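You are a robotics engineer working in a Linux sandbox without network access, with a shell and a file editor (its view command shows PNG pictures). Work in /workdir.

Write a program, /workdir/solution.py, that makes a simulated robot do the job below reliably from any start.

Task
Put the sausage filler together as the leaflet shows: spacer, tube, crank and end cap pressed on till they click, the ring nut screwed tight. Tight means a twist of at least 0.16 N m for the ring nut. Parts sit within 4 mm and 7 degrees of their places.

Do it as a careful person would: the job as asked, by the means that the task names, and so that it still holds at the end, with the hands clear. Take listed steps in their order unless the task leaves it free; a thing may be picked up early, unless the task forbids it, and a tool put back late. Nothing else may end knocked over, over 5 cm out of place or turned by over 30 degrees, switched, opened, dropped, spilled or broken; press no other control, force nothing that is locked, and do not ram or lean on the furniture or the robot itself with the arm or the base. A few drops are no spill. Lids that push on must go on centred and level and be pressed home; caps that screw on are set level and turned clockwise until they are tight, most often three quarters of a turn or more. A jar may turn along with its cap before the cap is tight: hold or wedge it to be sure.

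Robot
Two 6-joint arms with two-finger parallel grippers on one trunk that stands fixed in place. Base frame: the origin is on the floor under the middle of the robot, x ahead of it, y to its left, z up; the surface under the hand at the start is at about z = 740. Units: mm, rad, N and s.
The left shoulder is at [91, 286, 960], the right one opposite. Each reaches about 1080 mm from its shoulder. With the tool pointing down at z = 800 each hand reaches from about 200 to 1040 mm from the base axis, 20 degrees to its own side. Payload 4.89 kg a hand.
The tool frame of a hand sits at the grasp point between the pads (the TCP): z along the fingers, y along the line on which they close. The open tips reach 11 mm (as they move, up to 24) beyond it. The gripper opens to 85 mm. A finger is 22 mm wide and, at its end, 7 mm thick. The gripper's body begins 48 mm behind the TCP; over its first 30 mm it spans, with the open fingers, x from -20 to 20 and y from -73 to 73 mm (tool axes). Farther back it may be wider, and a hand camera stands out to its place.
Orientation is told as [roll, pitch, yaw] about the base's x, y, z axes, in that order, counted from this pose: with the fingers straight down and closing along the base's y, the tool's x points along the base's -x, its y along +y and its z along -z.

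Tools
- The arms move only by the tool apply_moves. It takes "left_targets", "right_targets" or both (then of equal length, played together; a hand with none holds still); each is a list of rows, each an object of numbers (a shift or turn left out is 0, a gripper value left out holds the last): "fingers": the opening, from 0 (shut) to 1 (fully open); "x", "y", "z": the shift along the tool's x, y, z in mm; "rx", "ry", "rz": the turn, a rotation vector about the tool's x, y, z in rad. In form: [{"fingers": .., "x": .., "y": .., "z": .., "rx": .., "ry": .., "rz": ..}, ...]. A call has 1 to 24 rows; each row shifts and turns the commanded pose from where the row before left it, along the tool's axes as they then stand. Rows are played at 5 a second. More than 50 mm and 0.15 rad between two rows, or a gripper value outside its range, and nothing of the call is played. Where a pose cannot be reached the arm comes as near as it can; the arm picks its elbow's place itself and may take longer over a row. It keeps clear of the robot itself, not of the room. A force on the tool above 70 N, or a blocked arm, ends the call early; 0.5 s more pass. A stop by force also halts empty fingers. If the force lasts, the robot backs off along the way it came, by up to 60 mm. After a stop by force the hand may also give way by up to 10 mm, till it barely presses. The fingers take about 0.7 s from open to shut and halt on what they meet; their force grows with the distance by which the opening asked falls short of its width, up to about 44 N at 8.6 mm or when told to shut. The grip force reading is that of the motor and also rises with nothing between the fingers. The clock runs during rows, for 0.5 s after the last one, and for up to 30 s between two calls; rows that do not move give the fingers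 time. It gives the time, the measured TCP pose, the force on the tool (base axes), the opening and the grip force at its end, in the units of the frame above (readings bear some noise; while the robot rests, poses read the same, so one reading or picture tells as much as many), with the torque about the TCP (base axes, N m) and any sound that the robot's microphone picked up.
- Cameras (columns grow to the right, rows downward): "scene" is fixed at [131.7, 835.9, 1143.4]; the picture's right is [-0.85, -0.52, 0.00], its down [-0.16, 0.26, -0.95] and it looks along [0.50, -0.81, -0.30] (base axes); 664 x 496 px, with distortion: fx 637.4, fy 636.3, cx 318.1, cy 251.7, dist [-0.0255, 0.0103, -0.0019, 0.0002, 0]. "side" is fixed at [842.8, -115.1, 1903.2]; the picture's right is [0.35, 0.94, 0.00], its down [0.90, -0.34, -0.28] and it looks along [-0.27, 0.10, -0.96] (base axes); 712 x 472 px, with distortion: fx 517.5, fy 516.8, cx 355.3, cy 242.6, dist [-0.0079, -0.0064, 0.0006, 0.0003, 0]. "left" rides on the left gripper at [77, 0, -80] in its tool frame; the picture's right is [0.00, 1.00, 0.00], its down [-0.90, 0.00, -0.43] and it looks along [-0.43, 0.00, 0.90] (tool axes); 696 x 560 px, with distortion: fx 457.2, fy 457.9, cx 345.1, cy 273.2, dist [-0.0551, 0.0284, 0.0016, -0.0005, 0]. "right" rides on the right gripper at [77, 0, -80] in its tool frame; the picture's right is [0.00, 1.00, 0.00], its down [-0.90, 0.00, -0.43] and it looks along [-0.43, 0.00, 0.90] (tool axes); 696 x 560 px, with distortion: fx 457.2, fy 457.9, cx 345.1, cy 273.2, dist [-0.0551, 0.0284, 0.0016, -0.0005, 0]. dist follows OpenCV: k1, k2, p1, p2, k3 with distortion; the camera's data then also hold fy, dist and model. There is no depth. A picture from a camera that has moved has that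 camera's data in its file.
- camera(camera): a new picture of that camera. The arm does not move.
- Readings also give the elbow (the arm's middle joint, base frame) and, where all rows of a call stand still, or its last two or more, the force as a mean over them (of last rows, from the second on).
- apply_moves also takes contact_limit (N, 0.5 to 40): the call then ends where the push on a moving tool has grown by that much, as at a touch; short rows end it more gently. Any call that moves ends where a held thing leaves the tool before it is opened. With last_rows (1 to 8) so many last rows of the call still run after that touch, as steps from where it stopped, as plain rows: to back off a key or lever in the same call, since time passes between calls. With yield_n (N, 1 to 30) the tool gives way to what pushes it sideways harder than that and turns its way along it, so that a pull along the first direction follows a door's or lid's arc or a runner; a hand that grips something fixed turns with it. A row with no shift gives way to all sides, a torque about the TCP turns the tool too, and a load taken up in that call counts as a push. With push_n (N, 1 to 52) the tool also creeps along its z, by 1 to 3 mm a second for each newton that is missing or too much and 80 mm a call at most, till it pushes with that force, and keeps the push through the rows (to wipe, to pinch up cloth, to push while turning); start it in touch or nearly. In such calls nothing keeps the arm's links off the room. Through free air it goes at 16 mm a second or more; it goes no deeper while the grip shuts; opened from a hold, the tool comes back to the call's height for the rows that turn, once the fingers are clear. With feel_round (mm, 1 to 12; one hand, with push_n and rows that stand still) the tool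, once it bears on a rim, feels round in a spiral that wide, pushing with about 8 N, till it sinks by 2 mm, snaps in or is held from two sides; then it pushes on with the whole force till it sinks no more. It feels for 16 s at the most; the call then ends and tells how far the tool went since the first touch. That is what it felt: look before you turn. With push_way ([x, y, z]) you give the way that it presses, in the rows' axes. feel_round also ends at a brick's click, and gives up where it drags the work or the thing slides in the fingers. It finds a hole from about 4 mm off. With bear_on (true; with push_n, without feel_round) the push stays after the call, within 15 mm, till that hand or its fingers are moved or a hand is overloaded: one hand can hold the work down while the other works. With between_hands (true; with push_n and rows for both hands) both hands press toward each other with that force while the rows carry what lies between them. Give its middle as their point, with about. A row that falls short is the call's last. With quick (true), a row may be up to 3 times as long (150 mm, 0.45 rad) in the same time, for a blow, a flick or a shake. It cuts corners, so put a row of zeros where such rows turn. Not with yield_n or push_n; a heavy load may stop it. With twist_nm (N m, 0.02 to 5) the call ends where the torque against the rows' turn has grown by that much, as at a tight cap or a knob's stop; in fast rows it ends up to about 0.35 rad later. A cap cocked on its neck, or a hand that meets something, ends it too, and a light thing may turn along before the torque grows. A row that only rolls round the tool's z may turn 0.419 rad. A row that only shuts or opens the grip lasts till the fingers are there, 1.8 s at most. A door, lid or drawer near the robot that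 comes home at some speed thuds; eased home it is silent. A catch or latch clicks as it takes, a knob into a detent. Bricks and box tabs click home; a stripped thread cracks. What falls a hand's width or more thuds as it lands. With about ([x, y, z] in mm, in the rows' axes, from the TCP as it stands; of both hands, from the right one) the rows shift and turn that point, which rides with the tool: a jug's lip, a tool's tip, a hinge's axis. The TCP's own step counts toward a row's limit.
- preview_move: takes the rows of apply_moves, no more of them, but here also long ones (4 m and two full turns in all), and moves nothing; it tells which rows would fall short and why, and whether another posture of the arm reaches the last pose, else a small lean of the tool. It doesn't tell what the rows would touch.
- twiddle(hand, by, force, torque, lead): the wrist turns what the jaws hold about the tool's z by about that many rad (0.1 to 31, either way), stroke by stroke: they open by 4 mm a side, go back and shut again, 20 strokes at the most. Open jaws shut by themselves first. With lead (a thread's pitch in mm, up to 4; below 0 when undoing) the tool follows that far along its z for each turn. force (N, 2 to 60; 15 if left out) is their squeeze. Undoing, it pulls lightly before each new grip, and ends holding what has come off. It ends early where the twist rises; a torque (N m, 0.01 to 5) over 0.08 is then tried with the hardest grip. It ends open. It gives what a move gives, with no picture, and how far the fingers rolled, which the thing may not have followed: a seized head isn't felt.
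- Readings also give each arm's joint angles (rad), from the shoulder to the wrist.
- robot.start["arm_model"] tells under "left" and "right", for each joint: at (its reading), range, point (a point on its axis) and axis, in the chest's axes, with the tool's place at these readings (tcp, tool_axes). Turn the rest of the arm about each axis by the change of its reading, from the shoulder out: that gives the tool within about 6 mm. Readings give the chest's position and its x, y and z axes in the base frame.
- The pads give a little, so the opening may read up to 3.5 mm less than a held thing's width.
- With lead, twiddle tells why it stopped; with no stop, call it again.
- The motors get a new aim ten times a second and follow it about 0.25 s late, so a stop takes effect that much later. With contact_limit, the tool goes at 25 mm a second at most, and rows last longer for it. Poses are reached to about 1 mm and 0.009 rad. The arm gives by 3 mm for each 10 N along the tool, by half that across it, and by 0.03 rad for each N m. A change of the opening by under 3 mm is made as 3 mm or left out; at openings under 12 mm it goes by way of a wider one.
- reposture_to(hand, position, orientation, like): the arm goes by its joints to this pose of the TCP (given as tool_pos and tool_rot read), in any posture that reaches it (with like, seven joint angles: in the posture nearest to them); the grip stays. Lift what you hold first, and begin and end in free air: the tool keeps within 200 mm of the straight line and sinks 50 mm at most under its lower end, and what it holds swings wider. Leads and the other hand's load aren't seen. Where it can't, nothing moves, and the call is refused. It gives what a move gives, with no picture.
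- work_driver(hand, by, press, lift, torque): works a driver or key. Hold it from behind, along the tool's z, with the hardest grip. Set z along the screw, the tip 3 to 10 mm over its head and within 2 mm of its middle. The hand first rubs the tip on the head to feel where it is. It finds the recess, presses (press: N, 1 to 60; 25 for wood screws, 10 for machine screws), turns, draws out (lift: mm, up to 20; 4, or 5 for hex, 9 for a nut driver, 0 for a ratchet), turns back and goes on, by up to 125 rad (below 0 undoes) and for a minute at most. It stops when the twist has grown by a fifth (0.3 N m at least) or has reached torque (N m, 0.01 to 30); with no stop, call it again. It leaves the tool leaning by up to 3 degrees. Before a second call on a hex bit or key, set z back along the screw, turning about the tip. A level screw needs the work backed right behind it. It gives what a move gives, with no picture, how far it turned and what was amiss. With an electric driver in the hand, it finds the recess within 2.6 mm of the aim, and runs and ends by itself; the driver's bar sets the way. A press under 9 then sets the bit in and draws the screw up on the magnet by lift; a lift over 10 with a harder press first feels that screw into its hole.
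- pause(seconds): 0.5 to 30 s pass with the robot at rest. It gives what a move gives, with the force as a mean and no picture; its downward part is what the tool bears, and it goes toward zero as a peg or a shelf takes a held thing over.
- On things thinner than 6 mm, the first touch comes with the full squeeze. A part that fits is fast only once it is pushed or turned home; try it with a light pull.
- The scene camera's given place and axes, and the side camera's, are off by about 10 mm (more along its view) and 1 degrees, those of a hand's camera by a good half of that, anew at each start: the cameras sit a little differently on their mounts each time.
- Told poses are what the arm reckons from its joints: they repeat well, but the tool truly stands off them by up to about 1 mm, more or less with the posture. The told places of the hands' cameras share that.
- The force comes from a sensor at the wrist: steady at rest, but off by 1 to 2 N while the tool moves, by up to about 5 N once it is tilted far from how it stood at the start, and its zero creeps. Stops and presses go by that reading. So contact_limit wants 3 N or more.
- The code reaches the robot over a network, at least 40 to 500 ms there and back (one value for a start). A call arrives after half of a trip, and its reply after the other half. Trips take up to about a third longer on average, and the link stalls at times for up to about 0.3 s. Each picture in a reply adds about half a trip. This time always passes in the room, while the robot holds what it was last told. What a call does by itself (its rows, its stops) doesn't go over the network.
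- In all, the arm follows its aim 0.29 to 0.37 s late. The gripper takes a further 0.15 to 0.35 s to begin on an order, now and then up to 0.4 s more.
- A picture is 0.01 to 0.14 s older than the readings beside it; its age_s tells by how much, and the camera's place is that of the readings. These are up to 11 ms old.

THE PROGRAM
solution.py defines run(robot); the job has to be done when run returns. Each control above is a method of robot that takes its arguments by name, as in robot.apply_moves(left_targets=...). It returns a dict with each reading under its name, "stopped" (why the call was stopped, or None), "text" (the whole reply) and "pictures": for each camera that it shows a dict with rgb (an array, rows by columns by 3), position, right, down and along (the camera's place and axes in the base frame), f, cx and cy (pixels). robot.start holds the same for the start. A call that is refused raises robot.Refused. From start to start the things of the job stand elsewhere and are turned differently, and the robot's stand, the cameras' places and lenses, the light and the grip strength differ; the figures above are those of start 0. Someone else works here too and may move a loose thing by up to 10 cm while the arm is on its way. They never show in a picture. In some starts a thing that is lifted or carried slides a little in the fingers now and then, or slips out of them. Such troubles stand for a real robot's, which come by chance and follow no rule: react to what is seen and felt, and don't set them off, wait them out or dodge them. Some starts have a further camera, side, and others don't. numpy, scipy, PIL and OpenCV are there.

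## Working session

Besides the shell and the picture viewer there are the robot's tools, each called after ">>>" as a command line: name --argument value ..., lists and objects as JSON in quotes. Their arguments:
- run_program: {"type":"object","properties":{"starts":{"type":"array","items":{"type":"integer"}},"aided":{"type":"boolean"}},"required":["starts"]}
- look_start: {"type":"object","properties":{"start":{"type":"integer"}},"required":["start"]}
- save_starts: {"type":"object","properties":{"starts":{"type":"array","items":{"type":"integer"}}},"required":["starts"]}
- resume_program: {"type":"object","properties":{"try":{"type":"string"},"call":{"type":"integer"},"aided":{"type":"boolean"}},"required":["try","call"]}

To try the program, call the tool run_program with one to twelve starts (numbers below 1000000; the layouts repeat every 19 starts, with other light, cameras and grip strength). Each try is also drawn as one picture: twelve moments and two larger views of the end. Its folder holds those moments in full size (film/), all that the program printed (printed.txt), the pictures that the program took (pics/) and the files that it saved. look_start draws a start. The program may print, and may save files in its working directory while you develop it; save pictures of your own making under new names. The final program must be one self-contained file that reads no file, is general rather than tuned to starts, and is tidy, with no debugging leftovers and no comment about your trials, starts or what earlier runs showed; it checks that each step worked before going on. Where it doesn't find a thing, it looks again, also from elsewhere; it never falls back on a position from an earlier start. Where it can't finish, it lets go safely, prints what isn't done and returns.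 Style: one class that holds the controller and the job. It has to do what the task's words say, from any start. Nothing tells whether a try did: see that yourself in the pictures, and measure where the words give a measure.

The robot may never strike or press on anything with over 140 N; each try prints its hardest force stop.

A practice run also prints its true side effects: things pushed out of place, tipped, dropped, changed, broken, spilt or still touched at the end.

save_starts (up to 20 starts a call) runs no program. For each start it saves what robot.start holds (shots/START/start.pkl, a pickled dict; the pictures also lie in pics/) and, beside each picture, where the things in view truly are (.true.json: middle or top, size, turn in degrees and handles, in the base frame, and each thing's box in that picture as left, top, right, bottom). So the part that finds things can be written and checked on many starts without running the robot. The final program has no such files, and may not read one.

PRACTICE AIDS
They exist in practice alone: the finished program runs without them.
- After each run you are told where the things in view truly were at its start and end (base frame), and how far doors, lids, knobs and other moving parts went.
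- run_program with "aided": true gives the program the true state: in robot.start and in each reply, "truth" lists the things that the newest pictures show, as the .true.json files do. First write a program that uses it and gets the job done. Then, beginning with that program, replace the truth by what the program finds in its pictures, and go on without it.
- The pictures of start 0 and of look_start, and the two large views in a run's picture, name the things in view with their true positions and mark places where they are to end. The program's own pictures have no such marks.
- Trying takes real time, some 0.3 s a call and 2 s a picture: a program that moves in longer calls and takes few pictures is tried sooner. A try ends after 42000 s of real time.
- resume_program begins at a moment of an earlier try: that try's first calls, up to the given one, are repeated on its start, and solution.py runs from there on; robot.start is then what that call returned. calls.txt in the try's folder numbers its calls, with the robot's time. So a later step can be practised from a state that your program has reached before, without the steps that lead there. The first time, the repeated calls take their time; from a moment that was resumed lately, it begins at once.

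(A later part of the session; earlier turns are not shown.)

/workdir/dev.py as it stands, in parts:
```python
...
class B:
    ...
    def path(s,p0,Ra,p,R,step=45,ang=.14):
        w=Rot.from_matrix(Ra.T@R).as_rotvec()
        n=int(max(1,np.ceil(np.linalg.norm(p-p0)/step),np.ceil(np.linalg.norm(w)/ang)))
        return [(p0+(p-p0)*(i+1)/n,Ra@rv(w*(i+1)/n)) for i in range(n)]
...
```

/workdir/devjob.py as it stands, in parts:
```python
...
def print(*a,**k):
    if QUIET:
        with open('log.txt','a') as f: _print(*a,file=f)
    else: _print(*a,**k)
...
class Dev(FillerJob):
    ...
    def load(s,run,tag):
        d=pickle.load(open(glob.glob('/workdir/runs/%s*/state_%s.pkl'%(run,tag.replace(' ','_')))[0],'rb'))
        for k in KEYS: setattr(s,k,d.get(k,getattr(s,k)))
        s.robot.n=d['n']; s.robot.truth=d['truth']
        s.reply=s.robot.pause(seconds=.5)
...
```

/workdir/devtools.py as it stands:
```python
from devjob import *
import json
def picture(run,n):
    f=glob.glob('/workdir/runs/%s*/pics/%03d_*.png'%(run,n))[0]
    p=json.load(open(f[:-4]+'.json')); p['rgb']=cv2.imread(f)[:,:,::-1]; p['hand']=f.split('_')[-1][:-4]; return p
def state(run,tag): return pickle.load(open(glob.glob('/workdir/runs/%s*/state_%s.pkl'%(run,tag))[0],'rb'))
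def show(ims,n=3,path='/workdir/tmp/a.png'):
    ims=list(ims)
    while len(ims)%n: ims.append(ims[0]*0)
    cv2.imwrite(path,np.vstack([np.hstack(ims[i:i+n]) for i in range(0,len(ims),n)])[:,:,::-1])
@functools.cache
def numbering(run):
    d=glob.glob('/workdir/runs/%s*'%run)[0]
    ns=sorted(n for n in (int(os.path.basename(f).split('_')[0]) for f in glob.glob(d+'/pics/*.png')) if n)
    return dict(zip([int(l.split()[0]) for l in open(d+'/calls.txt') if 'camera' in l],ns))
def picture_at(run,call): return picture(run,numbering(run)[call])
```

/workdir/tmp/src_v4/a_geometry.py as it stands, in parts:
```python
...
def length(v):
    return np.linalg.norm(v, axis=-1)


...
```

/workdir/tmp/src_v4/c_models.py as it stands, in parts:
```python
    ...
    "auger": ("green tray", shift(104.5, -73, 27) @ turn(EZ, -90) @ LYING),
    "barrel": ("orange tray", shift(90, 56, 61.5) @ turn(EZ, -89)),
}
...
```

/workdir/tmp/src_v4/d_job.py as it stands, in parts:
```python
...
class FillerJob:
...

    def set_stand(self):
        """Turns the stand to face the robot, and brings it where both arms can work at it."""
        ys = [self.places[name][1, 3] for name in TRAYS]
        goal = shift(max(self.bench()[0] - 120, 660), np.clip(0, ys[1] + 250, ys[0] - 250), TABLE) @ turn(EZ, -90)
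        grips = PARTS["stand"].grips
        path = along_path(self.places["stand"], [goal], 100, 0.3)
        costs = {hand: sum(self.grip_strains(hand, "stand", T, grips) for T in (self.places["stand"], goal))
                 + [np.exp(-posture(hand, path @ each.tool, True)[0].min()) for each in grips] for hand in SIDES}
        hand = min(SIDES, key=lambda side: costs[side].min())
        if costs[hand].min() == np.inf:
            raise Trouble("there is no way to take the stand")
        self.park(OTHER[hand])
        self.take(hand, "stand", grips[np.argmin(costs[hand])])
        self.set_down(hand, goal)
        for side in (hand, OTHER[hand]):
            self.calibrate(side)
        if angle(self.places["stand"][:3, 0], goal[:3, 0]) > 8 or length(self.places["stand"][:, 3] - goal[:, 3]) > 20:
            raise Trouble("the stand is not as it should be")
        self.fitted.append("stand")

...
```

```bash
cd /workdir && grep -h -B3 "^  found" runs/0{47,48,49,5,6}*/log.txt 2>/dev/null | grep -c spot; for f in runs/*/spots.pkl; do d=$(dirname $f); echo "== $d"; awk '/FIND_TUMBLED/{print} /^  spot[0-9]/{print substr($0,1,60)} /^  found/&&p{print; getline; print substr($0,1,70)} {if($0~/FIND_TUMBLED/)p=1; if($0~/PUT_ON|SET_STAND|CALIB/)p=0}' $d/log.txt | head -14; done 2>/dev/null | head -190
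```

```text
161
== runs/047_start53
#107 t211 FIND_TUMBLED ring nut left
  spot0 ring nut 0.84(568,412,759 t0) 0.84(568,412,759 t0) 0
  spot1 ring nut 0.79(569,412,759 t0) 0.79(569,412,759 t0) 0
  found ring nut [569.47 412.42 759.  ] z [0. 0. 1.]
  truth ring nut [569.0, 413.0, 759.0] yaw 157.0 tilt 0 [744.0, 774.0]
#151 t291 FIND_TUMBLED spacer left
  spot2 spacer 0.78(801,489,752 t0) 0.78(801,489,752 t0) 0.5
  spot3 spacer 0.72(801,489,752 t0) 0.72(801,489,752 t0) 0.5
  found spacer [801.45 488.94 752.  ] z [0. 0. 1.]
  truth spacer [801.0, 489.0, 752.0] yaw -9.0 tilt 0 [744.0, 760.0]
#187 t362 FIND_TUMBLED tube left
  spot4 tube 0.80(692,341,761 t101) 0.75(692,341,761 t101) 0
  spot5 tube 0.80(693,341,761 t101) 0.80(693,341,761 t101) 0
  found tube [692.83 341.21 760.88] z [-0.13 -0.97 -0.19]
== runs/047_start54
#107 t226 FIND_TUMBLED ring nut left
  spot0 ring nut 0.79(646,301,759 t0) 0.79(646,301,759 t0) 0
  spot1 ring nut 0.76(646,301,759 t0) 0.76(646,301,759 t0) 0
  found ring nut [645.62 300.51 759.  ] z [0. 0. 1.]
  truth ring nut [645.0, 300.0, 759.0] yaw -68.0 tilt 0 [744.0, 774.0]
#129 t267 FIND_TUMBLED ring nut left
  spot2 ring nut 0.66(501,412,772 t108) 0.65(806,635,772 t10
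  spot3 ring nut 0.47(504,411,770 t107) 0.40(495,385,771 t13
  spot4 ring nut 0.62(806,615,770 t90) 0.62(806,615,770 t90)
  found ring nut [805.6  615.09 770.  ] z [0. 1. 0.]
  truth ring nut [601.0, 248.0, 759.0] yaw -62.0 tilt 0 [744.0, 774.0]
#157 t323 FIND_TUMBLED ring nut left
  spot5 ring nut 0.85(506,277,770 t96) 0.85(506,277,770 t96)
  spot6 ring nut 0.45(483,299,770 t90) 0.45(483,299,770 t90)
== runs/048_start48
#445 t995 FIND_TUMBLED hopper right
  spot0 hopper 0.74(838,-398,764 t0) 0.74(838,-398,764 t0) 0
  spot1 hopper 0.79(838,-398,764 t0) 0.79(838,-398,764 t0) 0
  found hopper [ 838.11 -397.55  764.  ] z [0. 0. 1.]
  truth hopper [838.0, -397.0, 764.0] yaw 7.0 tilt 0 [740.0, 788.0]
== runs/049_start70
#207 t481 FIND_TUMBLED tube left
  spot0 tube 0.88(680,304,761 t101) 0.87(680,304,761 t101) 0
  spot1 tube 0.81(680,305,761 t101) 0.80(680,305,761 t101) 0
  found tube [680.46 304.59 760.88] z [ 0.03  0.98 -0.19]
  truth tube [681.0, 304.0, 761.0] yaw 1.0 tilt 101 [726.0, 796.0]
#377 t903 FIND_TUMBLED crank right
  spot2 crank 0.78(525,-107,752 t86) 0.78(525,-107,752 t86) 
  spot3 crank 0.72(525,-108,752 t86) 0.69(525,-108,752 t86) 
  found crank [ 524.75 -107.8   751.85] z [ 0.85 -0.51  0.07]
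  truth crank [524.0, -109.0, 752.0] yaw -121.0 tilt 86 [735.0, 768.0]
#537 t1343 FIND_TUMBLED end cap right
  spot4 end cap 0.67(729,-133,749 t0) 0.67(729,-133,749 t0) 
  spot5 end cap 0.74(729,-133,749 t180) 0.74(729,-133,749 t1
  found end cap [ 728.78 -133.33  749.  ] z [-0.  0. -1.]
== runs/049_start71
#239 t536 FIND_TUMBLED ring nut left
  spot0 ring nut 0.79(677,319,759 t0) 0.79(677,319,759 t0) 0
  spot1 ring nut 0.74(678,318,759 t0) 0.74(678,318,759 t0) 0
  found ring nut [677.83 318.38 759.05] z [0. 0. 1.]
  truth ring nut [678.0, 318.0, 759.0] yaw 175.0 tilt 0 [744.0, 774.0]
== runs/049_start72
#211 t486 FIND_TUMBLED tube left
  spot0 tube 0.87(723,331,761 t101) 0.84(723,331,761 t101) 0
  spot1 tube 0.83(723,331,761 t101) 0.83(723,331,761 t101) 0
  found tube [723.32 331.45 760.88] z [-0.5  -0.84 -0.19]
  truth tube [724.0, 331.0, 761.0] yaw -40.0 tilt 101 [722.0, 799.0]
== runs/049_start73
#209 t488 FIND_TUMBLED tube left
  spot0 tube 0.84(736,231,761 t101) 0.84(736,231,761 t101) 0
  spot1 tube 0.81(736,231,761 t101) 0.81(736,231,761 t101) 0
  found tube [736.37 230.65 760.88] z [ 0.27 -0.94 -0.19]
  truth tube [736.0, 231.0, 761.0] yaw -160.0 tilt 101 [725.0, 797.0]
== runs/049_start74
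#369 t852 FIND_TUMBLED crank right
  spot0 crank 0.81(707,-480,770 t0) 0.81(707,-480,770 t0) 0.
  spot1 crank 0.81(707,-479,770 t0) 0.81(707,-479,770 t0) 0.
  found crank [ 707.5  -479.33  770.  ] z [0. 0. 1.]
  truth crank [708.0, -479.0, 770.0] yaw 6.0 tilt 0 [740.0, 800.0]
#457 t1096 FIND_TUMBLED end cap right
  spot2 end cap 0.83(691,-377,753 t0) 0.83(691,-377,753 t0) 
  spot3 end cap 0.85(691,-376,753 t0) 0.85(691,-376,753 t0) 
  found end cap [ 690.85 -376.4   753.  ] z [0. 0. 1.]
  truth end cap [691.0, -376.0, 753.0] yaw -60.0 tilt 0 [744.0, 762.0]
#483 t1150 FIND_TUMBLED end cap right
  spot4 end cap 0.80(690,-376,753 t0) 0.79(690,-376,753 t0) 
  spot5 end cap 0.83(689,-376,753 t0) 0.83(689,-376,753 t0) 
  found end cap [ 689.44 -375.7   753.  ] z [0. 0. 1.]
== runs/051_start70
#461 t1183 FIND_TUMBLED end cap right
  spot0 end cap 0.47(751,-234,758 t45) 0.46(607,-79,750 t91)
  spot1 end cap 0.28(747,-253,761 t59) 0.27(751,-260,758 t61
  spot2 end cap 0.52(610,-39,757 t43) 0.49(610,-39,757 t43) 
  spot3 end cap 0.40(665,-90,755 t58) 0.39(665,-90,755 t58) 
  found end cap [609.81 -38.64 756.51] z [0.66 0.18 0.73]
  truth end cap [663.0, -85.0, 867.0] yaw -179.0 tilt 90 [852.0, 882.0
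== runs/053_start64
#205 t452 FIND_TUMBLED tube left
  spot0 tube 0.80(859,382,761 t101) 0.80(859,381,761 t101) 0
  spot1 tube 0.82(859,380,761 t101) 0.82(859,380,761 t101) 0
  found tube [859.17 380.42 760.88] z [ 0.47 -0.86 -0.19]
  truth tube [859.0, 380.0, 761.0] yaw 19.0 tilt 101 [722.0, 799.0]
== runs/053_start76
#208 t473 FIND_TUMBLED tube left
  spot0 tube 0.88(656,241,761 t101) 0.88(656,241,761 t101) 0
  spot1 tube 0.86(656,242,761 t101) 0.86(656,242,761 t101) 0
  found tube [655.59 241.55 760.88] z [-0.76 -0.62 -0.19]
  truth tube [656.0, 242.0, 761.0] yaw -54.0 tilt 101 [726.0, 795.0]
#453 t1111 FIND_TUMBLED hopper right
  spot2 hopper 0.78(647,-493,764 t0) 0.78(647,-493,764 t0) 0
  spot3 hopper 0.79(647,-493,764 t0) 0.79(647,-493,764 t0) 0
  found hopper [ 646.93 -493.34  764.  ] z [0. 0. 1.]
  truth hopper [647.0, -492.0, 764.0] yaw -89.0 tilt 0 [740.0, 788.0]
== runs/053_start82
#423 t840 FIND_TUMBLED thrust collar right
  spot0 thrust collar 0.77(757,-305,750 t0) 0.77(757,-305,75
  spot1 thrust collar 0.83(757,-305,750 t0) 0.83(757,-305,75
  found thrust collar [ 756.94 -305.47  749.5 ] z [0. 0. 1.]
  truth thrust collar [757.0, -304.0, 749.0] yaw 119.0 tilt 0 [744.0, 
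== runs/058_start80
#210 t424 FIND_TUMBLED tube left
  spot0 tube 0.82(685,324,761 t101) 0.81(685,324,761 t101) 0
  spot1 tube 0.87(686,324,761 t101) 0.87(686,324,761 t101) 0
  found tube [685.52 324.35 760.88] z [-0.9  -0.38 -0.19]
  truth tube [686.0, 324.0, 761.0] yaw -72.0 tilt 101 [725.0, 797.0]
== runs/058_start81
#212 t420 FIND_TUMBLED tube left
  spot0 tube 0.86(689,195,761 t101) 0.86(689,195,761 t101) 0
  spot1 tube 0.86(689,195,761 t101) 0.86(689,195,761 t101) 0
  found tube [689.13 195.06 760.88] z [ 0.62 -0.76 -0.19]
  truth tube [690.0, 195.0, 761.0] yaw -133.0 tilt 101 [723.0, 799.0]
== runs/058_start86
#108 t256 FIND_TUMBLED barrel right
  spot0 barrel 0.75(843,-141,808 t0) 0.75(843,-141,808 t0) 0
  spot1 barrel 0.61(844,-141,808 t0) 0.58(843,-141,808 t0) 0
  found barrel [ 843.9  -141.12  808.  ] z [0. 0. 1.]
  truth barrel [843.0, -140.0, 807.0] yaw 4.0 tilt 90 [744.0, 870.0]
== runs/059_start84
#320 t801 FIND_TUMBLED thrust collar right
  spot0 thrust collar 0.82(614,-441,750 t180) 0.82(614,-441,
  spot1 thrust collar 0.78(614,-440,750 t180) 0.78(614,-440,
  found thrust collar [ 613.82 -440.26  749.5 ] z [0. 0. 1.]
  truth thrust collar [613.0, -441.0, 749.0] yaw -96.0 tilt 0 [744.0, 
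== runs/059_start86
#220 t514 FIND_TUMBLED tube left
  spot0 tube 0.88(809,343,761 t101) 0.88(809,343,761 t101) 0
  spot1 tube 0.84(809,343,761 t101) 0.83(809,343,761 t101) 0
  found tube [808.51 343.36 760.88] z [-0.71 -0.68 -0.19]
  truth tube [808.0, 343.0, 761.0] yaw -50.0 tilt 101 [725.0, 796.0]
== runs/059_start87
#211 t436 FIND_TUMBLED tube left
  spot0 tube 0.85(742,331,761 t101) 0.85(742,331,761 t101) 0
  spot1 tube 0.74(743,331,761 t101) 0.74(743,331,761 t101) 0
  found tube [742.8  331.43 760.88] z [-0.3  -0.93 -0.19]
  truth tube [743.0, 331.0, 761.0] yaw -27.0 tilt 101 [722.0, 799.0]
== runs/059_start91
#455 t968 FIND_TUMBLED hopper right
  spot0 hopper 0.75(740,-334,768 t0) 0.75(740,-334,768 t0) 0
  spot1 hopper 0.80(740,-334,768 t0) 0.80(740,-334,768 t0) 0
  found hopper [ 740.45 -333.89  768.  ] z [0. 0. 1.]
  truth hopper [741.0, -334.0, 768.0] yaw -80.0 tilt 0 [744.0, 792.0]
#483 t1038 FIND_TUMBLED hopper right
  spot2 hopper 0.74(685,-269,768 t0) 0.74(685,-269,768 t0) 0
  spot3 hopper 0.79(685,-269,768 t0) 0.79(685,-269,768 t0) 0
  found hopper [ 685.3  -269.09  768.  ] z [0. 0. 1.]
  truth hopper [686.0, -270.0, 768.0] yaw -82.0 tilt 0 [744.0, 792.0]
== runs/059_start92
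#214 t532 FIND_TUMBLED tube left
  spot0 tube 0.83(737,231,761 t101) 0.83(737,231,761 t101) 0
  spot1 tube 0.83(737,230,761 t101) 0.83(737,230,761 t101) 0
  found tube [736.88 230.46 760.88] z [ 0.28 -0.94 -0.19]
  truth tube [737.0, 231.0, 761.0] yaw -160.0 tilt 101 [725.0, 796.0]
== runs/060_start100
#210 t407 FIND_TUMBLED tube left
  spot0 tube 0.76(688,195,761 t101) 0.75(688,195,761 t101) 0
  spot1 tube 0.84(689,194,761 t101) 0.84(689,194,761 t101) 0
  found tube [688.74 194.34 760.88] z [ 0.64 -0.75 -0.19]
  truth tube [688.0, 194.0, 761.0] yaw -134.0 tilt 101 [724.0, 798.0]
== runs/060_start94
#442 t1016 FIND_TUMBLED hopper right
  spot0 hopper 0.67(847,-645,764 t0) 0.67(847,-645,764 t0) 0
  spot1 hopper 0.80(847,-644,764 t0) 0.80(847,-644,764 t0) 0
  found hopper [ 846.7  -643.79  764.  ] z [0. 0. 1.]
  truth hopper [848.0, -643.0, 764.0] yaw 113.0 tilt 0 [740.0, 788.0]
== runs/060_start95
#212 t422 FIND_TUMBLED tube left
  spot0 tube 0.87(622,263,761 t101) 0.86(621,263,761 t101) 0
  spot1 tube 0.84(622,263,761 t101) 0.83(622,263,761 t101) 0
  found tube [621.93 262.75 760.88] z [-0.3  -0.94 -0.19]
  truth tube [622.0, 263.0, 761.0] yaw 165.0 tilt 101 [727.0, 795.0]
== runs/060_start99
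#212 t403 FIND_TUMBLED tube left
  spot0 tube 0.87(684,329,761 t101) 0.87(684,329,761 t101) 0
  spot1 tube 0.87(684,328,761 t101) 0.87(684,328,761 t101) 0
```

```bash
cd /workdir && cat > tmp/t1.py <<'E'
from devtools import *
import re
for d in sorted(glob.glob('/workdir/runs/0[456]*_start*')):
    if not os.path.exists(d+'/log.txt') or not os.path.exists(d+'/state_take_stock.pkl'): continue
    if int(os.path.basename(d)[:3])<49: continue
    L=open(d+'/log.txt').read()
    tr=re.findall(r'!! Trouble: (.*)\.',L)
    t=pickle.load(open(d+'/state_take_stock.pkl','rb'))['truth'].get('tube')
    if not t: continue
    s=''
    if any('tube is not where' in x for x in tr):
        m=re.findall(r'truth tube (.*)',L); s=m[-1][:50] if m else ''
    print(os.path.basename(d),int(d.split('start')[-1])%19,t['centre'],t['yaw'],t['tilt'],'|',s)
E
./py tmp/t1.py | awk '{print}' | sort -k2 -n | cut -c1-130
```

```text
053_start76 0 [638.0, 261.0, 761.0] -138.0 101 | [656.0, 242.0, 761.0] yaw -54.0 tilt 101 [726.0, 7
060_start95 0 [638.0, 261.0, 761.0] -138.0 101 | [622.0, 263.0, 761.0] yaw 165.0 tilt 101 [727.0, 7
067_start114 0 [638.0, 261.0, 761.0] -138.0 101 | 
058_start77 1 [666.0, 385.0, 782.0] -93.0 0 | 
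060_start96 1 [666.0, 385.0, 782.0] -93.0 0 | 
065_start1008 1 [666.0, 385.0, 782.0] -93.0 0 | 
049_start59 2 [614.0, 339.0, 761.0] 175.0 101 | 
058_start78 2 [614.0, 339.0, 761.0] 175.0 101 | 
060_start97 2 [614.0, 339.0, 761.0] 175.0 101 | 
058_start79 3 [926.0, 468.0, 761.0] -23.0 101 | 
060_start98 3 [926.0, 468.0, 761.0] -23.0 101 | 
058_start80 4 [676.0, 341.0, 761.0] -144.0 101 | [686.0, 324.0, 761.0] yaw -72.0 tilt 101 [725.0, 7
060_start99 4 [676.0, 341.0, 761.0] -144.0 101 | [684.0, 328.0, 761.0] yaw -73.0 tilt 101 [722.0, 7
065_start99 4 [676.0, 341.0, 761.0] -144.0 101 | [662.0, 354.0, 761.0] yaw 144.0 tilt 101 [724.0, 7
066_start99 4 [676.0, 341.0, 761.0] -144.0 101 | [664.0, 354.0, 761.0] yaw 144.0 tilt 101 [724.0, 7
058_start81 5 [704.0, 204.0, 761.0] -62.0 101 | [690.0, 195.0, 761.0] yaw -133.0 tilt 101 [723.0, 
060_start100 5 [704.0, 204.0, 761.0] -62.0 101 | [688.0, 194.0, 761.0] yaw -134.0 tilt 101 [724.0, 
049_start82 6 [817.0, 427.0, 757.0] 108.0 101 | 
053_start63 6 [817.0, 427.0, 757.0] 108.0 101 | 
053_start82 6 [817.0, 427.0, 757.0] 108.0 101 | 
065_start1032 6 [817.0, 427.0, 757.0] 108.0 101 | 
053_start64 7 [848.0, 373.0, 761.0] -52.0 101 | [859.0, 380.0, 761.0] yaw 19.0 tilt 101 [722.0, 79
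065_start102 7 [848.0, 373.0, 761.0] -52.0 101 | [865.0, 383.0, 761.0] yaw 20.0 tilt 101 [726.0, 79
058_start84 8 [703.0, 155.0, 782.0] -93.0 0 | 
059_start84 8 [703.0, 155.0, 782.0] -93.0 0 | 
065_start103 8 [703.0, 155.0, 782.0] -93.0 0 | 
049_start66 9 [741.0, 482.0, 756.0] 63.0 101 | 
053_start66 9 [741.0, 482.0, 756.0] 63.0 101 | 
056_start85 9 [741.0, 482.0, 756.0] 63.0 101 | 
058_start66 9 [741.0, 482.0, 756.0] 63.0 101 | 
066_start104 9 [741.0, 482.0, 756.0] 63.0 101 | 
067_start104 9 [741.0, 482.0, 756.0] 63.0 101 | 
058_start86 10 [793.0, 356.0, 761.0] -122.0 101 | 
059_start86 10 [793.0, 356.0, 761.0] -122.0 101 | [808.0, 343.0, 761.0] yaw -50.0 tilt 101 [725.0, 7
066_start105 10 [793.0, 356.0, 761.0] -122.0 101 | 
067_start105 10 [793.0, 356.0, 761.0] -122.0 101 | [804.0, 348.0, 761.0] yaw -51.0 tilt 101 [722.0, 7
059_start87 11 [729.0, 334.0, 761.0] -98.0 101 | [743.0, 331.0, 761.0] yaw -27.0 tilt 101 [722.0, 7
065_start1018 11 [729.0, 334.0, 761.0] -98.0 101 | [740.0, 332.0, 761.0] yaw -28.0 tilt 101 [722.0, 7
066_start106 11 [729.0, 334.0, 761.0] -98.0 101 | 
067_start106 11 [729.0, 334.0, 761.0] -98.0 101 | [742.0, 331.0, 761.0] yaw -27.0 tilt 101 [722.0, 7
049_start69 12 [697.0, 222.0, 782.0] -91.0 0 | 
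059_start88 12 [697.0, 222.0, 782.0] -91.0 0 | 
065_start1000 12 [697.0, 222.0, 782.0] -91.0 0 | 
066_start107 12 [697.0, 222.0, 782.0] -91.0 0 | 
049_start70 13 [661.0, 307.0, 761.0] 74.0 101 | [681.0, 304.0, 761.0] yaw 1.0 tilt 101 [726.0, 796
059_start89 13 [661.0, 307.0, 761.0] 74.0 101 | 
066_start108 13 [661.0, 307.0, 761.0] 74.0 101 | [680.0, 304.0, 761.0] yaw 2.0 tilt 101 [725.0, 797
049_start71 14 [830.0, 444.0, 764.0] 106.0 94 | 
059_start90 14 [830.0, 444.0, 764.0] 106.0 94 | 
066_start109 14 [830.0, 444.0, 764.0] 106.0 94 | 
049_start72 15 [711.0, 337.0, 761.0] -111.0 101 | [724.0, 331.0, 761.0] yaw -40.0 tilt 101 [722.0, 7
059_start91 15 [711.0, 337.0, 761.0] -111.0 101 | 
066_start110 15 [711.0, 337.0, 761.0] -111.0 101 | 
067_start110 15 [711.0, 337.0, 761.0] -111.0 101 | [724.0, 331.0, 761.0] yaw -39.0 tilt 101 [723.0, 7
049_start73 16 [757.0, 234.0, 761.0] -88.0 101 | [736.0, 231.0, 761.0] yaw -160.0 tilt 101 [725.0, 
059_start92 16 [757.0, 234.0, 761.0] -88.0 101 | [737.0, 231.0, 761.0] yaw -160.0 tilt 101 [725.0, 
065_start1042 16 [757.0, 234.0, 761.0] -88.0 101 | [737.0, 231.0, 761.0] yaw -160.0 tilt 101 [725.0, 
067_start111 16 [757.0, 234.0, 761.0] -88.0 101 | [736.0, 231.0, 761.0] yaw -160.0 tilt 101 [725.0, 
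049_start74 17 [851.0, 301.0, 761.0] -82.0 101 | 
060_start93 17 [851.0, 301.0, 761.0] -82.0 101 | 
067_start112 17 [851.0, 301.0, 761.0] -82.0 101 | 
049_start75 18 [811.0, 175.0, 761.0] 62.0 101 | 
053_start75 18 [811.0, 175.0, 761.0] 62.0 101 | 
060_start94 18 [811.0, 175.0, 761.0] 62.0 101 | 
067_start113 18 [811.0, 175.0, 761.0] 62.0 101 | 
```

```bash
cd /workdir && cat > tmp/t1.py <<'E'
from devtools import *
for run in ('067_start113',):
  for tag in ['take_stock','set_stand']+[n.replace(' ','_') for n in list(PARTS)[1:]]:
    d=state(run,tag); t=[v for k,v in d['truth'].items() if 'orange' in k or 'tray' in k]
    print(tag,d['n'],[(x['centre'],x['yaw']) for x in t], d['places']['orange tray'][:2,3])
E
./py tmp/t1.py; awk '/saved thrust collar/{f=1} f' runs/067_start113/log.txt | grep -v "^  fit" | cut -c1-200 | head -50
```

```text
take_stock 47 [([805.0, 187.0, 754.0], -90.0), ([800.0, -386.0, 755.0], -90.0)] [ 800.04 -386.5 ]
set_stand 87 [([805.0, 187.0, 754.0], -90.0), ([800.0, -386.0, 755.0], -90.0)] [ 800.04 -386.5 ]
barrel 107 [([805.0, 187.0, 754.0], -90.0), ([780.0, -371.0, 755.0], -85.0), ([872.0, -374.0, 539.0], 90.0)] [ 800.04 -386.5 ]
lock_pin 132 [([805.0, 187.0, 754.0], -90.0), ([780.0, -371.0, 755.0], -85.0), ([872.0, -374.0, 539.0], 90.0)] [ 800.04 -386.5 ]
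auger 159 [([804.0, 187.0, 754.0], -90.0), ([780.0, -371.0, 755.0], -85.0), ([872.0, -374.0, 539.0], 90.0), ([872.0, 174.0, 536.0], 90.0)] [ 800.04 -386.5 ]
spacer 199 [([804.0, 187.0, 754.0], -90.0), ([780.0, -371.0, 755.0], -85.0), ([872.0, -374.0, 539.0], 90.0), ([872.0, 174.0, 536.0], 90.0)] [ 800.04 -386.5 ]
tube 233 [([804.0, 187.0, 754.0], -90.0), ([780.0, -371.0, 755.0], -85.0), ([872.0, -374.0, 539.0], 90.0), ([872.0, 174.0, 536.0], 90.0)] [ 800.04 -386.5 ]
ring_nut 315 [([808.0, 185.0, 754.0], -90.0), ([780.0, -371.0, 755.0], -85.0), ([872.0, -374.0, 539.0], 90.0), ([872.0, 174.0, 536.0], 90.0)] [ 800.04 -386.5 ]
thrust_collar 356 [([808.0, 185.0, 754.0], -90.0), ([780.0, -371.0, 755.0], -85.0), ([872.0, -374.0, 539.0], 90.0), ([872.0, 174.0, 536.0], 90.0)] [ 784.13 -373.01]
crank 418 [([808.0, 185.0, 754.0], -90.0), ([780.0, -371.0, 755.0], -85.0), ([872.0, -374.0, 539.0], 90.0), ([872.0, 174.0, 536.0], 90.0)] [ 784.13 -373.01]
end_cap 478 [([808.0, 185.0, 754.0], -90.0), ([780.0, -371.0, 755.0], -85.0), ([872.0, -374.0, 539.0], 90.0), ([872.0, 174.0, 536.0], 90.0)] [ 780.08 -372.3 ]
hopper 500 [([808.0, 185.0, 754.0], -90.0), ([780.0, -371.0, 755.0], -85.0), ([872.0, -374.0, 539.0], 90.0), ([872.0, 174.0, 536.0], 90.0)] [ 780.08 -372.3 ]
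pusher 521 [([808.0, 185.0, 754.0], -90.0), ([780.0, -371.0, 755.0], -85.0), ([872.0, -374.0, 539.0], 90.0), ([872.0, 174.0, 536.0], 90.0)] [ 780.08 -372.3 ]
== saved thrust collar call 356 t 806.2
#356 t806 PUT_ON crank
#356 t806 FETCH crank
#356 t806 LAY_ANEW crank
#356 t806 TAKE right crank
  width 20.4
#365 t834 SET_DOWN right
  #370 t848.5 r 9 {'contact_limit': 4} [617.2, -192.1, 787.3] F [-1.3, 1.2, 1.4] T [-0.22, -0.01, -0.17] w 20.4 stopped in row 7 (right hand): CONTACT 
#370 t848 RELEASE right
#372 t852 TAKE right crank
  width 22.1
#381 t869 OFFER crank
#387 t882 SLIDE crank
  #388 t886.3 r 17 {'contact_limit': 6} [686.1, -149.7, 876.4] F [-1.1, 0.4, 0.3] T [-0.17, -0.1, -0.02] w 22.1 stopped in row 17 (right hand): CONTACT 
  gap -0.7
#388 t886 RELEASE right
#390 t889 PRESS_CRANK
  #395 t905.8 l 14 {'contact_limit': 5} [679.9, -147.1, 886.2] F [0.6, -2.0, -0.7] T [0.04, 0.09, -0.01] w 13.2 stopped in row 14 (left hand): CONTACT 
  #398 t911.5 l 6 {'contact_limit': 5} [681.6, -152.1, 885.6] F [0.6, 0.9, 0.7] T [0.11, 0.07, -0.06] w 5.9 stopped in row 6 (left hand): CONTACT 
#400 t914 HOLD_AUGER 73.6290864088444 3
  went 6.4
  #408 t936.5 r 23 {'contact_limit': 5} [683.2, -167.4, 855.9] F [-0.3, 0.1, 0.3] T [-0.18, 0.0, 0.03] w 17.1 stopped in row 22 (right hand): CONTACT 
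  #410 t942.8 r 12 {'contact_limit': 16, 'last_rows': 3} [683.2, -186.1, 855.9] F [0.1, 0.7, 0.1] T [-0.12, 0.01, 0.03] w 17.1  
  #412 t949.6 r 14 {'contact_limit': 24, 'last_rows': 3} [682.8, -184.4, 856.0] F [0.7, 1.2, 0.2] T [-0.14, 0.05, 0.15] w 17.1  {'heard': 'snap'}
== saved crank call 418 t 961.4
#418 t961 PUT_ON end cap
#419 t967 FETCH end cap
#419 t967 TAKE right end cap
!! Trouble: the end cap is not where it was.
#421 t971 FIND end cap
#421 t971 SURVEY right
#431 t988 FIND_TUMBLED end cap right
  spot2 end cap 0.75(633,-335,753 t0) 0.75(633,-335,753 t0) 0.75(633,-335,753 t0) 0.75(633,-335,753 t0) 0.75(633,-335,753 t0) 5s
  spot3 end cap 0.80(633,-335,753 t0) 0.80(633,-335,753 t0) 0.80(633,-335,753 t0) 0.80(633,-335,753 t0) 0.80(633,-335,753 t0) 4s
  found end cap [ 633.38 -335.1   753.  ] z [0. 0. 1.]
  truth end cap [634.0, -335.0, 753.0] yaw -85.0 tilt 0 [744.0, 762.0]
#439 t1007 PUT_ON end cap
#439 t1007 FETCH end cap
#439 t1007 TAKE right end cap
  width 21.6
#448 t1026 OFFER end cap
#454 t1039 SLIDE end cap
  #455 t1042.1 r 10 {'contact_limit': 6} [682.3, -166.3, 875.7] F [-0.3, -0.1, -0.1] T [-0.17, -0.03, 0.0] w 21.6 stopped in row 10 (right hand): CONTACT 
  gap -0.6
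#455 t1042 RELEASE right
#457 t1045 PRESS_CAP
#459 t1053 HOLD_AUGER 46.5 12.7 13
  #462 t1058.9 l 12 {'contact_limit': 6} [681.3, -132.3, 903.5] F [0.5, -0.4, 0.8] T [0.03, 0.04, 0.01] w 0.0 stopped in row 10 (left hand): CONTACT 
  went 1.5
#463 t1060 TOUCH right end cap 0
```

```bash
cd /workdir && awk '/saved set_stand/{f=1} /saved barrel/{f=0} f' runs/067_start113/log.txt | cut -c1-220 | head -40; grep -E "^(8[89]|9[0-9]|10[0-2]) " runs/067_start113/calls.txt | cut -c1-200; cat > tmp/t1.py <<'E'
from devtools import *
# tray displacements over all recent runs, by step
for d in sorted(glob.glob('/workdir/runs/0[56]*_start*')):
    run=os.path.basename(d)
    if int(run[:3])<58: continue
    last=None; out=[]
    for tag in ['take_stock','set_stand']+[n.replace(' ','_') for n in list(PARTS)[1:]]:
        if not os.path.exists(d+'/state_%s.pkl'%tag): continue
        tr=state(run+'/../'+run,tag)['truth'] if 0 else pickle.load(open(d+'/state_%s.pkl'%tag,'rb'))['truth']
        t={k:np.array(v['centre'][:2]) for k,v in tr.items() if 'tray' in k and v['centre'][2]>700}
        if last:
            for k in t:
                if k in last and length(t[k]-last[k])>4.5: out.append('%s:%s %.0f'%(tag,k[:12],length(t[k]-last[k])))
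        last=t
    if out: print(run,int(run.split('start')[1])%19,out)
E
./py tmp/t1.py
```

```text
== saved set_stand call 87 t 199.5
#87 t200 PUT_ON barrel
#87 t200 FETCH barrel
#87 t200 TAKE right barrel
  fit171 barrel share 0.78 d [-0.16  0.95 -0.34] [ 0.19 -0.06 -0.02] mid [ 888.94 -329.11  807.66] swell -0.000 0.2s
  fit172 barrel share 0.76 d [ 0.27 -0.42 -0.79] [0.15 0.13 0.01] mid [ 889.22 -329.52  807.21] swell 0.001 0.2s
  width 40.0
#96 t221 OFFER barrel
  fit173 barrel share 0.33 d [ 0.05 -0.94 -0.41] [ 0.27  0.46 -0.11] mid [ 645.66 -124.53  938.38] swell 0.000 0.1s
  fit174 barrel share 0.33 d [0.48 0.6  0.2 ] [ 0.05  0.37 -0.05] mid [ 647.42 -124.76  938.28] swell 0.000 0.1s
  fit175 barrel share 0.37 d [0.46 0.09 0.05] [-0.01  0.62  0.01] mid [ 647.02 -124.45  938.37] swell 0.000 0.1s
  fit176 barrel share 0.37 d [ 0.16 -0.3  -0.45] [ 0.5  -1.03  1.33] mid [ 644.94 -125.32  938.45] swell 0.001 0.1s
  fit177 barrel share 0.35 d [ 0.26 -0.02  0.07] [-0.33  1.14 -0.62] mid [ 647.49 -124.42  938.23] swell 0.000 0.1s
  fit178 barrel share 0.34 d [-0.03 -0.55 -0.45] [-0.28  0.06 -0.24] mid [ 646.13 -125.24  938.31] swell 0.000 0.1s
  fit179 barrel share 0.33 d [-0.17 -0.75 -0.53] [-0.31  0.25 -0.34] mid [ 646.02 -125.19  938.27] swell 0.000 0.1s
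  fit180 barrel share 0.46 d [-5.07  1.11 -1.93] [-0.97 -2.44  0.11] mid [ 644.56 -131.73  935.54] swell -0.000 0.1s
  fit181 barrel share 0.40 d [0.22 0.83 0.37] [0.36 0.02 0.46] mid [ 645.09 -131.53  935.46] swell -0.000 0.1s
  fit182 barrel share 0.40 d [0.14 0.5  0.1 ] [ 0.43 -0.22  0.09] mid [ 644.75 -131.86  935.6 ] swell 0.000 0.1s
  fit183 barrel share 0.46 d [0.23 0.55 0.13] [-0.27  0.41 -1.08] mid [ 646.03 -131.91  935.61] swell 0.000 0.1s
  fit184 barrel share 0.47 d [ 0.    0.11 -0.05] [-0.22 -0.24 -0.05] mid [ 644.67 -132.05  935.59] swell 0.000 0.1s
  fit185 barrel share 0.41 d [-0.22 -0.33 -0.33] [-0.38 -1.    1.17] mid [ 643.21 -132.31  935.67] swell 0.000 0.1s
  fit186 barrel share 0.40 d [-0.22 -0.15  0.06] [-0.82  0.96 -1.35] mid [ 645.86 -131.71  935.31] swell -0.000 0.1s
  fit187 barrel share 0.40 d [-0.45 -0.57 -0.47] [-0.84  0.08 -0.47] mid [ 644.4  -132.31  935.53] swell 0.000 0.1s
  fit188 barrel share 0.43 d [-6.35  0.86 -2.05] [-2.69 -2.71  0.76] mid [ 644.31 -133.35  926.68] swell -0.000 0.1s
  fit189 barrel share 0.42 d [2.82 0.43 2.04] [ 0.03  2.01 -0.2 ] mid [ 649.64 -120.89  930.84] swell 0.000 0.1s
  fit190 barrel share 0.49 d [-4.83  0.93  2.23] [-1.27 -1.51 -2.47] mid [ 648.2  -129.89  916.92] swell -0.001 0.1s
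  fit191 barrel share 0.49 d [-4.82  0.94  2.19] [-1.28 -1.53 -2.48] mid [ 648.21 -129.91  916.95] swell -0.001 0.1s
  fit192 barrel share 0.85 d [-2.24  0.19 -0.71] [0.14 3.95 0.15] mid [ 647.91 -123.    913.28] swell -0.000 0.1s
  fit193 barrel share 0.64 d [0.23 0.78 0.21] [-0.89  0.38 -0.67] mid [ 650.11 -123.39  913.34] swell 0.000 0.1s
  fit194 barrel share 0.67 d [0.23 0.68 0.22] [ 0.37 -0.4   0.37] mid [ 647.89 -123.16  913.28] swell 0.000 0.1s
  fit195 barrel share 0.77 d [0.05 0.14 0.03] [ 0.35  0.51 -1.76] mid [ 649.28 -123.08  913.33] swell 0.000 0.1s
  fit196 barrel share 0.85 d [-0.02  0.02 -0.01] [0.02 0.02 0.01] mid [ 647.91 -122.99  913.27] swell -0.000 0.2s
  fit197 barrel share 0.78 d [-0.25 -0.3  -0.17] [-1.41  0.69  0.52] mid [ 648.67 -122.78  913.27] swell -0.000 0.2s
  fit198 barrel share 0.72 d [-0.36 -0.45 -0.22] [0.05 0.01 0.55] mid [ 646.91 -122.86  913.17] swell -0.000 0.2s
  fit199 barrel share 0.71 d [-0.35 -0.59 -0.37] [ 0.72 -0.88  1.  ] mid [ 645.37 -123.32  913.24] swell -0.000 0.2s
  fit200 filler share 0.75 d [-0.1  -0.28  0.22] [-0.07  0.05  0.1 ] mid [680.64 -64.63 789.8 ] swell -0.001 0.3s
#102 t235 SLIDE barrel
  #103 t239.5 r 19 {'contact_limit': 6} [679.8, -75.4, 949.3] F [-0.5, -0.2, -2.0] T [-0.1, 0.02, -0.03] w 40.0 stopped in row 19 (right hand): CONTACT 
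  gap 0.4
#103 t240 RELEASE right
88 208.0 s apply_moves
89 208.2 s camera
90 209.8 s apply_moves
91 212.6 s apply_moves
92 212.8 s camera
93 214.9 s apply_moves
94 217.6 s apply_moves
95 219.2 s apply_moves
96 220.9 s apply_moves
97 224.3 s apply_moves
98 224.6 s camera
99 227.6 s apply_moves
100 227.8 s camera
101 232.8 s apply_moves
102 234.6 s apply_moves
058_start86 10 ['barrel:orange tray 18']
060_start93 17 ['ring_nut:green tray 5']
066_start104 9 ['barrel:orange tray 6']
067_start112 17 ['ring_nut:green tray 5']
067_start113 18 ['barrel:orange tray 25']
```

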